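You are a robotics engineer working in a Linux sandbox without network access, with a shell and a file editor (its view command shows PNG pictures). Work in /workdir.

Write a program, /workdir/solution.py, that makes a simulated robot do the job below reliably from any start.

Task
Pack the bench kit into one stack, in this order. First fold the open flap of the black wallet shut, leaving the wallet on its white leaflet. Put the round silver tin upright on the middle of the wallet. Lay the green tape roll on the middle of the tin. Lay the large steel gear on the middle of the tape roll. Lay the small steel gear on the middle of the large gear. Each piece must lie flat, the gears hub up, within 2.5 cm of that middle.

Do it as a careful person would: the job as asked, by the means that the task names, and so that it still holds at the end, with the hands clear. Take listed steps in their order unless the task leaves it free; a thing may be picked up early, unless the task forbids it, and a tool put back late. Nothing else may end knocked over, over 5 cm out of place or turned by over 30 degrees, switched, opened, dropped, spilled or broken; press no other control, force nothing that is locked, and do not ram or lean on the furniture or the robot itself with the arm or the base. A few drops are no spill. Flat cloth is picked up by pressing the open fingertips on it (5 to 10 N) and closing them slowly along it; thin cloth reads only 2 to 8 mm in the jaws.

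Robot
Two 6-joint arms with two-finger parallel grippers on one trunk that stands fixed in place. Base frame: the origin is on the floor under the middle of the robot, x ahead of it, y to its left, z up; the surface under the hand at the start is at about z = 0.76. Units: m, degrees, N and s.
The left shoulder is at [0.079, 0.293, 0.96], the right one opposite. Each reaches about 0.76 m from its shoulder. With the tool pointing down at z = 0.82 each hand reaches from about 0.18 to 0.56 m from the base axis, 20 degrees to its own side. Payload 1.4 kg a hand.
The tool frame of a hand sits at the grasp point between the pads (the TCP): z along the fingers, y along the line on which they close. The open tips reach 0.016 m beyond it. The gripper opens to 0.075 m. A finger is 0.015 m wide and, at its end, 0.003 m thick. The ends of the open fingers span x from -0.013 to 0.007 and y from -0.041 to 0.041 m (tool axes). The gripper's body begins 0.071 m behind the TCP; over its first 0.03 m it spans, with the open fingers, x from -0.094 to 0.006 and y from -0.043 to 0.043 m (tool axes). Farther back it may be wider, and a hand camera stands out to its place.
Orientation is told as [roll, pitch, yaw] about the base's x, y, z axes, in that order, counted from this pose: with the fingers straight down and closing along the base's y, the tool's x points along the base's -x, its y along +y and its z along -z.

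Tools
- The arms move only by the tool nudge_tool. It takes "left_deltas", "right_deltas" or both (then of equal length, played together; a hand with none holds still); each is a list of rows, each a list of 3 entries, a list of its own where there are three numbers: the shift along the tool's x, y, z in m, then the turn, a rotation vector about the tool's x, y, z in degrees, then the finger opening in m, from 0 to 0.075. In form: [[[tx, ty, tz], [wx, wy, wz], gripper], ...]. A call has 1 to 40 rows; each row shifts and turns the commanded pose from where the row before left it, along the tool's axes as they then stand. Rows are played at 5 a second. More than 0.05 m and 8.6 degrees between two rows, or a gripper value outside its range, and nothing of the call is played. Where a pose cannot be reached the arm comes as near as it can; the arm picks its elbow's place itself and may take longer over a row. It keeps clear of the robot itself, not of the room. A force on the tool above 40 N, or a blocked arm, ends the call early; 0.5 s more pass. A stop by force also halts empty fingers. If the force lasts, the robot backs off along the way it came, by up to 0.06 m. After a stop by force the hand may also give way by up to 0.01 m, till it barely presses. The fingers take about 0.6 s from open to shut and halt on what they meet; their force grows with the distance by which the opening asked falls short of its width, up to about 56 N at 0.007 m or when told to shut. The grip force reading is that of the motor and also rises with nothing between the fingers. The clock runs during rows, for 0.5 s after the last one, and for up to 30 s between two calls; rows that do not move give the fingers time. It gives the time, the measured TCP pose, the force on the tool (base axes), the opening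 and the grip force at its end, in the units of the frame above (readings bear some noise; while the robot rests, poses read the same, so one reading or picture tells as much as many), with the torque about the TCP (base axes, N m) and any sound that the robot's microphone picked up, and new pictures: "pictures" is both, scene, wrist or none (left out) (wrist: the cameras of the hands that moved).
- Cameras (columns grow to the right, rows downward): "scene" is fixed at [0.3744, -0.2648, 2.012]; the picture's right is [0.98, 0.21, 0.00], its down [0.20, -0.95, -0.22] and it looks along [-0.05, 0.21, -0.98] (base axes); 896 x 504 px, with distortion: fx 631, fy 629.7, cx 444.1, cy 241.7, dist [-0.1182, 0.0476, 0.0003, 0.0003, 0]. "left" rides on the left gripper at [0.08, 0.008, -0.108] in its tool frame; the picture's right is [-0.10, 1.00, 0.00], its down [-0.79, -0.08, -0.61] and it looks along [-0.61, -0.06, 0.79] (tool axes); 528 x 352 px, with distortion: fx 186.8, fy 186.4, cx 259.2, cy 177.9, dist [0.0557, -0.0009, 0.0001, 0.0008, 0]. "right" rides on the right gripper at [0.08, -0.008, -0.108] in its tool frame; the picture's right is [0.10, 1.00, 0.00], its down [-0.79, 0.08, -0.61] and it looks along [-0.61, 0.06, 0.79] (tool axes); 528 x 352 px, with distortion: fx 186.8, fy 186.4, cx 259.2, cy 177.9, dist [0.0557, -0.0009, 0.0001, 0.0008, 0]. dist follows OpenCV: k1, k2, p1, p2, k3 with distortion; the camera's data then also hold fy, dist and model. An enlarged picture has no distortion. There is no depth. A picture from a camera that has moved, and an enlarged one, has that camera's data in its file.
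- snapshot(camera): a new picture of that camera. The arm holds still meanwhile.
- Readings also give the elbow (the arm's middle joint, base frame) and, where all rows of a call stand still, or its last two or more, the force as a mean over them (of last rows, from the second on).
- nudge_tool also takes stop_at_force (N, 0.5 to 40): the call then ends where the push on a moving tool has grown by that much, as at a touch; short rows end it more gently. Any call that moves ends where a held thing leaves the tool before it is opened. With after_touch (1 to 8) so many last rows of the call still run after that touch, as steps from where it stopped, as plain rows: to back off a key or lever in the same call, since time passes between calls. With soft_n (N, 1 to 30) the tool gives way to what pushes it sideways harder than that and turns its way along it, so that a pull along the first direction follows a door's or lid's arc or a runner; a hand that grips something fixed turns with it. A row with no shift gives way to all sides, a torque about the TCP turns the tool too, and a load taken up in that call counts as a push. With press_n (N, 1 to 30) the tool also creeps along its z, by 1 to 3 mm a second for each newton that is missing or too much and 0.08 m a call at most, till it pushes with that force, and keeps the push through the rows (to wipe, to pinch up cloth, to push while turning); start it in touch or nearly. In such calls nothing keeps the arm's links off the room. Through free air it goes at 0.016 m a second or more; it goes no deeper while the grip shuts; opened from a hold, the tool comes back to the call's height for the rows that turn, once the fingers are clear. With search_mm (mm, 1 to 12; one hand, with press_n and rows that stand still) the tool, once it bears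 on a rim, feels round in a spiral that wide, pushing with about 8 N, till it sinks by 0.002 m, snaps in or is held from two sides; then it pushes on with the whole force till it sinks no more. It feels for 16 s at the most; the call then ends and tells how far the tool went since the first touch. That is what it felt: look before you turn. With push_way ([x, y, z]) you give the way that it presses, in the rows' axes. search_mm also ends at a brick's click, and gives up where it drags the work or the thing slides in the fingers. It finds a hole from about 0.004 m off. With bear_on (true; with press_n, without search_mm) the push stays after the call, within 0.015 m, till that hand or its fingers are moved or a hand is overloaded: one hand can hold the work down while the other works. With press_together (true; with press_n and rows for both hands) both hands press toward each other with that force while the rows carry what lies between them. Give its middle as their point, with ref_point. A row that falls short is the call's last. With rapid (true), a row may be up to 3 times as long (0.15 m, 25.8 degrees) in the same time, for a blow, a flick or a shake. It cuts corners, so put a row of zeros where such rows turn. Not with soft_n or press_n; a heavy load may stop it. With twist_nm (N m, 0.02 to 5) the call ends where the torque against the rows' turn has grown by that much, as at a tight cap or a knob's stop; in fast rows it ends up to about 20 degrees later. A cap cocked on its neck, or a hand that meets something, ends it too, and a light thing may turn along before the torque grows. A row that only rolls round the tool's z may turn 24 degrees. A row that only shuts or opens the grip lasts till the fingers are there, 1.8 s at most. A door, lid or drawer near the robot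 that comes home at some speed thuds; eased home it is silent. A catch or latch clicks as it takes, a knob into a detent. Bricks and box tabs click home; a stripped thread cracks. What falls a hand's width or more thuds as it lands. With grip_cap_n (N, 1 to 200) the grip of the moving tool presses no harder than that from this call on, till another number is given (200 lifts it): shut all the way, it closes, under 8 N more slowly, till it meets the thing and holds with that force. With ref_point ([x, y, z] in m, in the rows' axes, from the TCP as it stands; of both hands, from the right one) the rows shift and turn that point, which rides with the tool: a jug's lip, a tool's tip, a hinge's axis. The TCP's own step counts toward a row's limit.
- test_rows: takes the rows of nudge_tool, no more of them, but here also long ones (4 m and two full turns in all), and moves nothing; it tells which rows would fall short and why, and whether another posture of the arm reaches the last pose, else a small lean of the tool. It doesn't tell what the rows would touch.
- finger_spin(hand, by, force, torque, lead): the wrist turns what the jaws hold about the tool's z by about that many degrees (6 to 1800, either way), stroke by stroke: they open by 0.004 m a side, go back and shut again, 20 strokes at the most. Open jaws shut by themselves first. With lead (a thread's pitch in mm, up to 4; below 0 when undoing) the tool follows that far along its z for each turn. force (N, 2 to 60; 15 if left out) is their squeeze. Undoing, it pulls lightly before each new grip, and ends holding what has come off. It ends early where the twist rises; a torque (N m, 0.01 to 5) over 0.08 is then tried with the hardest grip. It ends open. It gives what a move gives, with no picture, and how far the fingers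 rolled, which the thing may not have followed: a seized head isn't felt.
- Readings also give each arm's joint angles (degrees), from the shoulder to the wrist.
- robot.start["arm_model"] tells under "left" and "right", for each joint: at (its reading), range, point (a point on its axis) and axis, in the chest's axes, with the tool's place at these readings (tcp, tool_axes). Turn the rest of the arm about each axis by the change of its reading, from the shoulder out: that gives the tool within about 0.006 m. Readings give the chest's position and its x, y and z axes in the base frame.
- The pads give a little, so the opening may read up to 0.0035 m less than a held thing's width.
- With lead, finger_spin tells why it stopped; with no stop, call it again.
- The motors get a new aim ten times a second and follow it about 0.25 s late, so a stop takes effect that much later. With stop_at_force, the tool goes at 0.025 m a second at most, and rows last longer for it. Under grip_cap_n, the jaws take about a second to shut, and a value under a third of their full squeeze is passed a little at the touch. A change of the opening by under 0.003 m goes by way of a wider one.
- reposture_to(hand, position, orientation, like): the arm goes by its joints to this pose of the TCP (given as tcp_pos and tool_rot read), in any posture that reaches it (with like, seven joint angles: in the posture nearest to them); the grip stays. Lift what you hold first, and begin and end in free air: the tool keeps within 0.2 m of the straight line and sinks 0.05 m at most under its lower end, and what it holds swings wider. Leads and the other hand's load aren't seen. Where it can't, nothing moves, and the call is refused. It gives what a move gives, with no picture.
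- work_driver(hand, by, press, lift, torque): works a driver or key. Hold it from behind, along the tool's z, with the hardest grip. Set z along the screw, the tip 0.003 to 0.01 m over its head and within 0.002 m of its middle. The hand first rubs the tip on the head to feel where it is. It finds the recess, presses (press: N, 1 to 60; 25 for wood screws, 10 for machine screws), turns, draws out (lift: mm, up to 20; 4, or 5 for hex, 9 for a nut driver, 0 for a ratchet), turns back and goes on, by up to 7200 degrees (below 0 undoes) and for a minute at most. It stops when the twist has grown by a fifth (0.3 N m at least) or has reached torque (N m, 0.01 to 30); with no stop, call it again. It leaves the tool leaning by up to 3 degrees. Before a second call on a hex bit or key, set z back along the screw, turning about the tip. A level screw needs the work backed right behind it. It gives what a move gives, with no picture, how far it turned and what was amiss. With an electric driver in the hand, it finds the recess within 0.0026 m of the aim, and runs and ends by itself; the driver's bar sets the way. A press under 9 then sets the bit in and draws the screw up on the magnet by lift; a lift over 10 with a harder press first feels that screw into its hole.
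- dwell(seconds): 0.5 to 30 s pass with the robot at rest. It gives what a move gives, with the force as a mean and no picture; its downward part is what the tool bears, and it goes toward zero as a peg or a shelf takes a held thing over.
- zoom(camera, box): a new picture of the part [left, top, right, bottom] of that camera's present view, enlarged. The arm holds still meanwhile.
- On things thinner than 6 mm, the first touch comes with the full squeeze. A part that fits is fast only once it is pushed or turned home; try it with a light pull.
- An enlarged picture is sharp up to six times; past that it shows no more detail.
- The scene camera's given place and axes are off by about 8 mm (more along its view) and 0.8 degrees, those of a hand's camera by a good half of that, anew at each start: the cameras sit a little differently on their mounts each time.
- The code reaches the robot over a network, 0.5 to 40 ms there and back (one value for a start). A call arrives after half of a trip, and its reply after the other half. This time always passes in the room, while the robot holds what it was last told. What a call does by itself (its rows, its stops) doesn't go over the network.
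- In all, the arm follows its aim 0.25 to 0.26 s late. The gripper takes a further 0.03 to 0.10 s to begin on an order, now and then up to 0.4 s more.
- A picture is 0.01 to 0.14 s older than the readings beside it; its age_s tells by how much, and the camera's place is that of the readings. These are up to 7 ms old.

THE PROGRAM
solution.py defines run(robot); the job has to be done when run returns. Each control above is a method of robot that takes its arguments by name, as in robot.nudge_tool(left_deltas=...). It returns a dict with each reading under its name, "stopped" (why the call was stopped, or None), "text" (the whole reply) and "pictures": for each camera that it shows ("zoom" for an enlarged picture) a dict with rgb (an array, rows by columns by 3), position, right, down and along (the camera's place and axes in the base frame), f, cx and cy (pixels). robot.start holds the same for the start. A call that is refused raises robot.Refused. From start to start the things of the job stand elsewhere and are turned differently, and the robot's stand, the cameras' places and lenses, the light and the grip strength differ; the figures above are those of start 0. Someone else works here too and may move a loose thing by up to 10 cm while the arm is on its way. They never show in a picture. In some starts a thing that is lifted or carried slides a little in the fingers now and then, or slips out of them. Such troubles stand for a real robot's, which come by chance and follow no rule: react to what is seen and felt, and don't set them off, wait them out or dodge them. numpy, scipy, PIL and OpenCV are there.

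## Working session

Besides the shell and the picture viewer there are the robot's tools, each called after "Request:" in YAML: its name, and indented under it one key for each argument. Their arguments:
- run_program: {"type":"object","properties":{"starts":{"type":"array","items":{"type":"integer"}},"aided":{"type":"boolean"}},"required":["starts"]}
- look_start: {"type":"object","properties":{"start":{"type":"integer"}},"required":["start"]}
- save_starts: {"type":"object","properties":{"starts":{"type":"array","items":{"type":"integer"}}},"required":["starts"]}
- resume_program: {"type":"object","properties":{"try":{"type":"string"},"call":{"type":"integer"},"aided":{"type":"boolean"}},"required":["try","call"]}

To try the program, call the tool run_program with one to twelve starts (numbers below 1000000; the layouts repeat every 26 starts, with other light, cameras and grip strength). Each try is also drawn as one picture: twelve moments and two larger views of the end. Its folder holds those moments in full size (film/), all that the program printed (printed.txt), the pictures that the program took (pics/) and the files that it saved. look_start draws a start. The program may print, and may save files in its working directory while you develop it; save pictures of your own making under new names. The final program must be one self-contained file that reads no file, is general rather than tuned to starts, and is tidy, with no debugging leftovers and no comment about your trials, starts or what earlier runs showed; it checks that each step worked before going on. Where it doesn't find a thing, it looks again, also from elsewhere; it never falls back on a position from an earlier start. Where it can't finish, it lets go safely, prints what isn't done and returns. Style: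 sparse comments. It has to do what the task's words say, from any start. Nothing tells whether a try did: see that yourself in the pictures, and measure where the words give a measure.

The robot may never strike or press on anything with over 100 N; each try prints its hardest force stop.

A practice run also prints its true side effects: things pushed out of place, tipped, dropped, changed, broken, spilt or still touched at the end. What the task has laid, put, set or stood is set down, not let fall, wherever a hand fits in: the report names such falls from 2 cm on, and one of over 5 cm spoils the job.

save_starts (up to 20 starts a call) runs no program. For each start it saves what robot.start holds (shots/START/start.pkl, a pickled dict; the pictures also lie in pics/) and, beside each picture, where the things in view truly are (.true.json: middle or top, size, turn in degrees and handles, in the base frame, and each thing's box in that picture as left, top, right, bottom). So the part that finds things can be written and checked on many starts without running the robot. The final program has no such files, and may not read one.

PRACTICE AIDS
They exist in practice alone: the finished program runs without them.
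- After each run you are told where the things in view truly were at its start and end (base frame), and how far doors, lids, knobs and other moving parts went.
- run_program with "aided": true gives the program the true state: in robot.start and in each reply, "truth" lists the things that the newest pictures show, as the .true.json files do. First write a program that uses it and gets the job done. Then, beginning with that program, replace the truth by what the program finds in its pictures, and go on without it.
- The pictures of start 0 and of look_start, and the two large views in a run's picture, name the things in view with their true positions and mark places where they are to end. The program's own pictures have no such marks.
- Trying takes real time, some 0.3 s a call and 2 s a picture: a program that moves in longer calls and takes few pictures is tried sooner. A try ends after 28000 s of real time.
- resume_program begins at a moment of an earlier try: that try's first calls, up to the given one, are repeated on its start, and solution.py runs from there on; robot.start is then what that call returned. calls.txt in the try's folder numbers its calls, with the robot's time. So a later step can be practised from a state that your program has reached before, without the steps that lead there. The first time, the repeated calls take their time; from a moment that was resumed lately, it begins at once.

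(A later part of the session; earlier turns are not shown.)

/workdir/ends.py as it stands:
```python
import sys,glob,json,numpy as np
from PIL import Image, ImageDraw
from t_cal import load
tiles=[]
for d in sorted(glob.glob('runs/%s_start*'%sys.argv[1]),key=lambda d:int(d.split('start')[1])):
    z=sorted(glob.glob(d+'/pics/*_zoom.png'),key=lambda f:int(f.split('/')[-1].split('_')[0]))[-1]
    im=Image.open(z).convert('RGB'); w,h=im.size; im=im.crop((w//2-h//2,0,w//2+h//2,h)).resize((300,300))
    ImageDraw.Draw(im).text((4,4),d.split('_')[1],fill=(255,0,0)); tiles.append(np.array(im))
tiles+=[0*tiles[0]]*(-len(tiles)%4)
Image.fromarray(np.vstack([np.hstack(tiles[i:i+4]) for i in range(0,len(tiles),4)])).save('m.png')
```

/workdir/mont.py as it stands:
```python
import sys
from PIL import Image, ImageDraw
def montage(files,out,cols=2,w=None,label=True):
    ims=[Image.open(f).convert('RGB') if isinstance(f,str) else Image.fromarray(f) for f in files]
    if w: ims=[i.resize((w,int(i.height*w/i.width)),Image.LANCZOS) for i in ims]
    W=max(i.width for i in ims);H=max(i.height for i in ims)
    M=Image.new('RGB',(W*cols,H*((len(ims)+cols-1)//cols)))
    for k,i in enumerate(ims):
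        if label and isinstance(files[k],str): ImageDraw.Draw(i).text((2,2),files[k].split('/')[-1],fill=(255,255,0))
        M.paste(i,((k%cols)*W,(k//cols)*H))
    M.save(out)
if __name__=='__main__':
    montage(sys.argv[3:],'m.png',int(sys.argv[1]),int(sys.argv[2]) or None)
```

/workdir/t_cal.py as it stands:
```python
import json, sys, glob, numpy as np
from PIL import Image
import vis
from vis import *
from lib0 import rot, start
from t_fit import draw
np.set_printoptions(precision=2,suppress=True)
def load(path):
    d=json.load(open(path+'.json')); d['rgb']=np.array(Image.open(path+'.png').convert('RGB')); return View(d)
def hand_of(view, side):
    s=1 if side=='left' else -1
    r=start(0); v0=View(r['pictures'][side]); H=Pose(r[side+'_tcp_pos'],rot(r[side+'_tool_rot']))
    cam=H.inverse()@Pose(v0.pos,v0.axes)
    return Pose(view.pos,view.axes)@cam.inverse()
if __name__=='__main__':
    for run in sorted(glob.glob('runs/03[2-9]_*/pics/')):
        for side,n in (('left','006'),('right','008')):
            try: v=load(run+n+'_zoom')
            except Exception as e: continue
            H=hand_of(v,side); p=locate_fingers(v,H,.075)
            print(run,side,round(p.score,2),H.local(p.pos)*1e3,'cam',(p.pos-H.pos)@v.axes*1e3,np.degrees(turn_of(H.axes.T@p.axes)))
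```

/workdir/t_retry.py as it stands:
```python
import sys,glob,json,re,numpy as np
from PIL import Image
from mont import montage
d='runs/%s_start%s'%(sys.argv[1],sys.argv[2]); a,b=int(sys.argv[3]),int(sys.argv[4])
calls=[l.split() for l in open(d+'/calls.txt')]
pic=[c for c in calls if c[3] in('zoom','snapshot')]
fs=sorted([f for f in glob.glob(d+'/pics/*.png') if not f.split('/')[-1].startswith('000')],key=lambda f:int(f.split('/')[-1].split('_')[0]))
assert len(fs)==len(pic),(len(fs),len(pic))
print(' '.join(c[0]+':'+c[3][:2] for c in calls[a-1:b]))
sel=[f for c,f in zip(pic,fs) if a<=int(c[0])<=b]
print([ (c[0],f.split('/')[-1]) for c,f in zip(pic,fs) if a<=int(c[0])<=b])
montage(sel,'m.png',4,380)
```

```bash
cd /workdir && cmp solution.py runs/059_start238/solution.py && echo "solution.py is the tested one"; grep -n "open(\|#D\|pickle\|sys\.\|import " solution.py; timeout 100 python3 ends.py 059; cp m.png mends.png; for s in 216 217 218 219 220 221 222 224 225 226 230 238; do echo -n "$s: "; awk '$4=="snapshot"||$4=="test_rows"{printf "%s%s ", substr($4,1,1), $1}' runs/059_start$s/calls.txt; echo; done
```

```text
solution.py is the tested one
6:from contextlib import suppress
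7:from copy import copy
8:from functools import cached_property
9:from itertools import chain, product
11:import cv2
12:import numpy as np
13:from scipy.ndimage import gaussian_filter1d
14:from scipy.spatial import cKDTree
15:from scipy.spatial.transform import Rotation
216: s3 s5 s7 s83 s110 s145 s176 s210 s220 t223 s264 t267 s301 t304 s336 t339 s351 t354 s403 
217: s3 s5 s7 s34 s64 s74 t77 s117 t120 s133 t136 s170 t173 s206 t209 s248 
218: s3 s5 s7 s80 s111 s122 t125 s175 t179 t180 t181 t182 t183 t184 s230 t233 s268 t271 s307 
219: s3 s5 s7 s77 s110 s120 t124 s163 t166 s209 t212 s245 t248 s271 t274 s309 
220: s3 s5 s7 s73 s107 s117 t122 s159 t162 s191 t194 s232 t235 s271 
221: s3 s5 s7 s84 s117 s127 t130 s174 t178 s214 t220 s261 t264 s297 
222: s3 s5 s7 s65 s97 s107 t110 s153 t156 s184 t187 s219 t222 s265 
224: s3 s5 s7 s82 s161 s193 s204 t208 s253 t256 t257 t258 t259 t260 t261 t262 t263 t264 s303 t306 s350 t353 s386 
225: s3 s5 s7 s87 s116 s126 t129 s171 t174 s207 t214 s254 t257 s295 
226: s3 s5 s7 s89 s125 s135 t138 s181 t185 s226 t229 s263 t266 s297 
230: s3 s5 s7 s84 s115 s125 t128 s169 t172 s204 t207 s237 t240 s272 
238: s3 s5 s7 s73 s104 s114 t117 s158 t162 s191 t195 s230 t233 s264 
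```

View /workdir/mends.png

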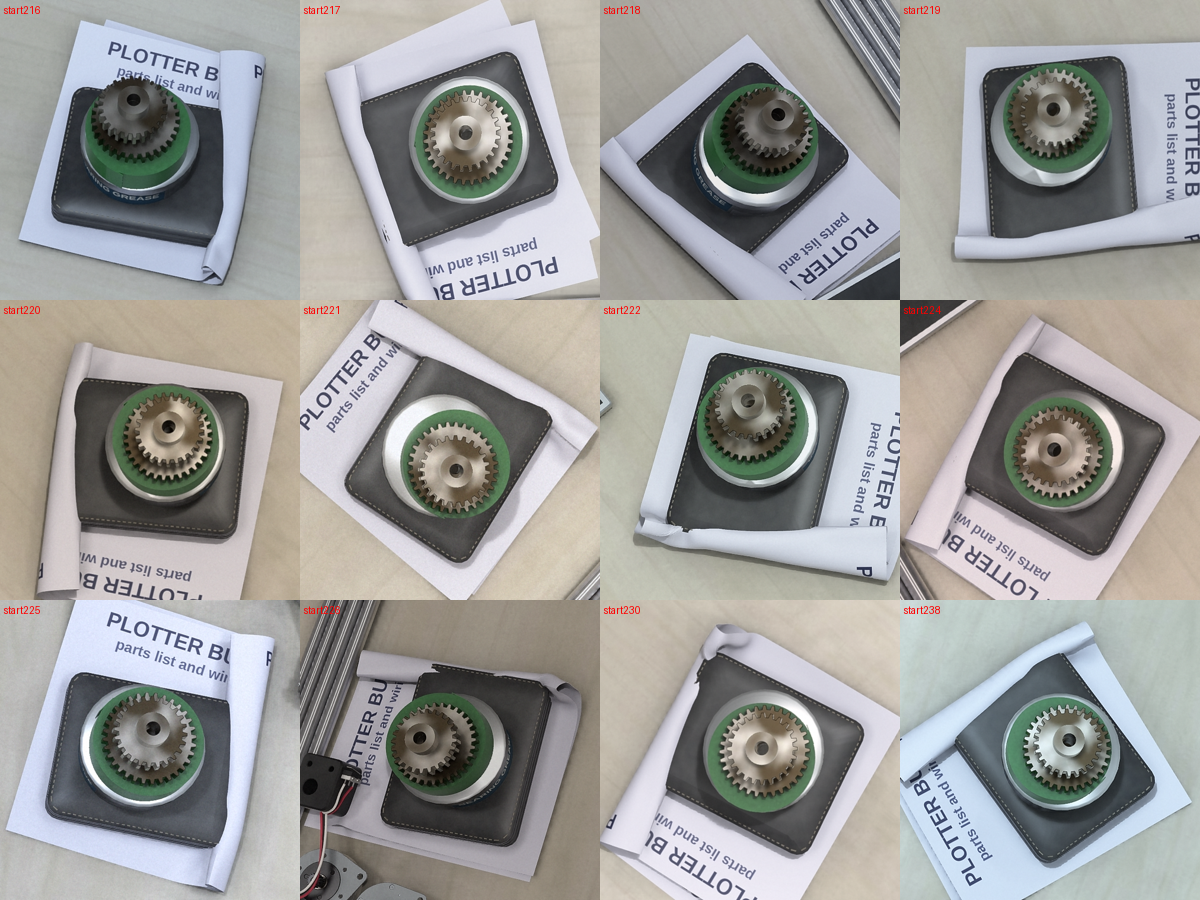

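```bash
cd /workdir && timeout 60 python3 t_retry.py 059 216 337 365 | head -1; cp m.png a.png; timeout 60 python3 t_retry.py 059 217 118 146 | head -1; cp m.png b.png; timeout 60 python3 t_retry.py 059 219 246 284 | head -1; cp m.png c.png; python3 - <<'E'
from PIL import Image
ims=[Image.open(f) for f in ('a.png','b.png','c.png')]
o=Image.new('RGB',(max(i.width for i in ims),sum(i.height+12 for i in ims)),'red');y=0
for i in ims:o.paste(i,(0,y));y+=i.height+12
o.thumbnail((1400,2000));o.save('m.png')
E
```

```text
337:zo 338:zo 339:te 340:re 341:nu 342:nu 343:nu 344:nu 345:nu 346:zo 347:nu 348:zo 349:nu 350:nu 351:sn 352:zo 353:zo 354:te 355:re 356:nu 357:nu 358:nu 359:nu 360:nu 361:nu 362:zo 363:nu 364:nu 365:zo
118:zo 119:zo 120:te 121:re 122:nu 123:nu 124:nu 125:nu 126:nu 127:nu 128:zo 129:nu 130:zo 131:nu 132:nu 133:sn 134:zo 135:zo 136:te 137:re 138:nu 139:nu 140:dw 141:nu 142:nu 143:nu 144:nu 145:zo 146:nu
246:zo 247:zo 248:te 249:re 250:nu 251:nu 252:nu 253:nu 254:nu 255:nu 256:zo 257:nu 258:zo 259:nu 260:nu 261:nu 262:nu 263:nu 264:re 265:re 266:nu 267:nu 268:nu 269:nu 270:nu 271:sn 272:zo 273:zo 274:te 275:re 276:nu 277:nu 278:nu 279:nu 280:nu 281:nu 282:zo 283:nu 284:zo
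```

View /workdir/m.png

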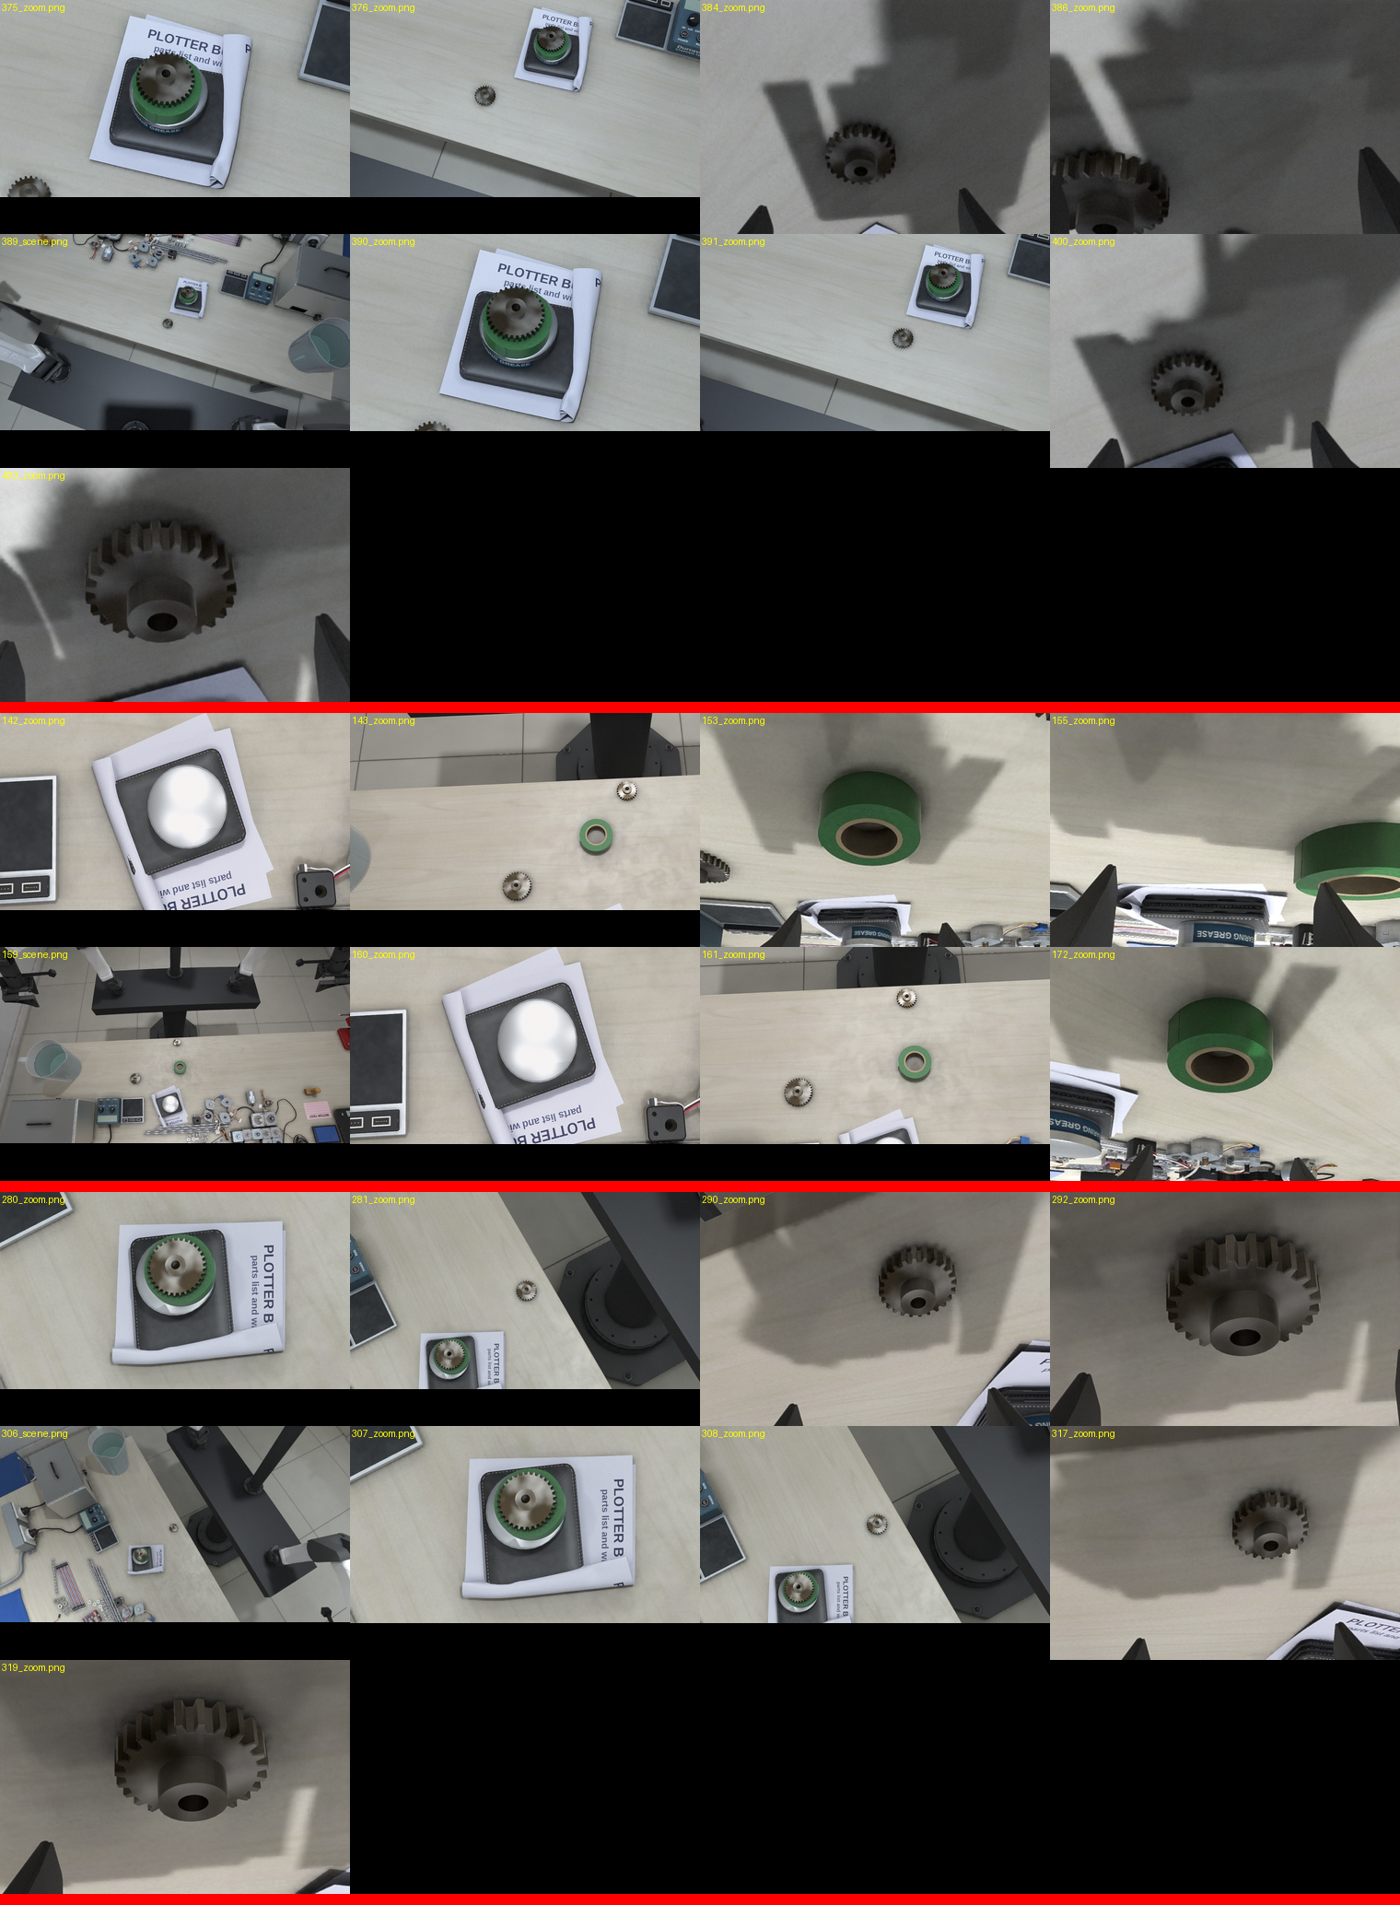

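```bash
cd /workdir && sed -n '257,271p;284,292p' runs/059_start219/calls.txt | tr '\n' ';'; echo; for s in 216 217 218 219 220 221 222 224 225 226 230 238; do echo -n "$s: "; awk '$4=="reposture_to"{if(p==$1-1)printf "stop@%s ",$1; p=$1}' runs/059_start$s/calls.txt; echo; done; cmp solution.py old/solution_run059.py && echo final
```

```text
257 392.7 s nudge_tool;258 392.8 s zoom;259 394.3 s nudge_tool;260 395.2 s nudge_tool;261 396.8 s nudge_tool;262 398.5 s nudge_tool;263 399.3 s nudge_tool;264 400.0 s reposture_to;265 400.7 s reposture_to;266 401.7 s nudge_tool;267 403.4 s nudge_tool;268 405.1 s nudge_tool;269 406.2 s nudge_tool;270 413.8 s nudge_tool;271 413.8 s snapshot;284 432.6 s zoom;285 434.1 s nudge_tool;286 435.4 s nudge_tool;287 436.3 s nudge_tool;288 437.9 s nudge_tool;289 439.2 s nudge_tool;290 446.1 s nudge_tool;291 447.1 s dwell;292 447.2 s zoom;
216: 
217: 
218: 
219: stop@265 
220: 
221: 
222: 
224: 
225: 
226: 
230: 
238: 
final
```

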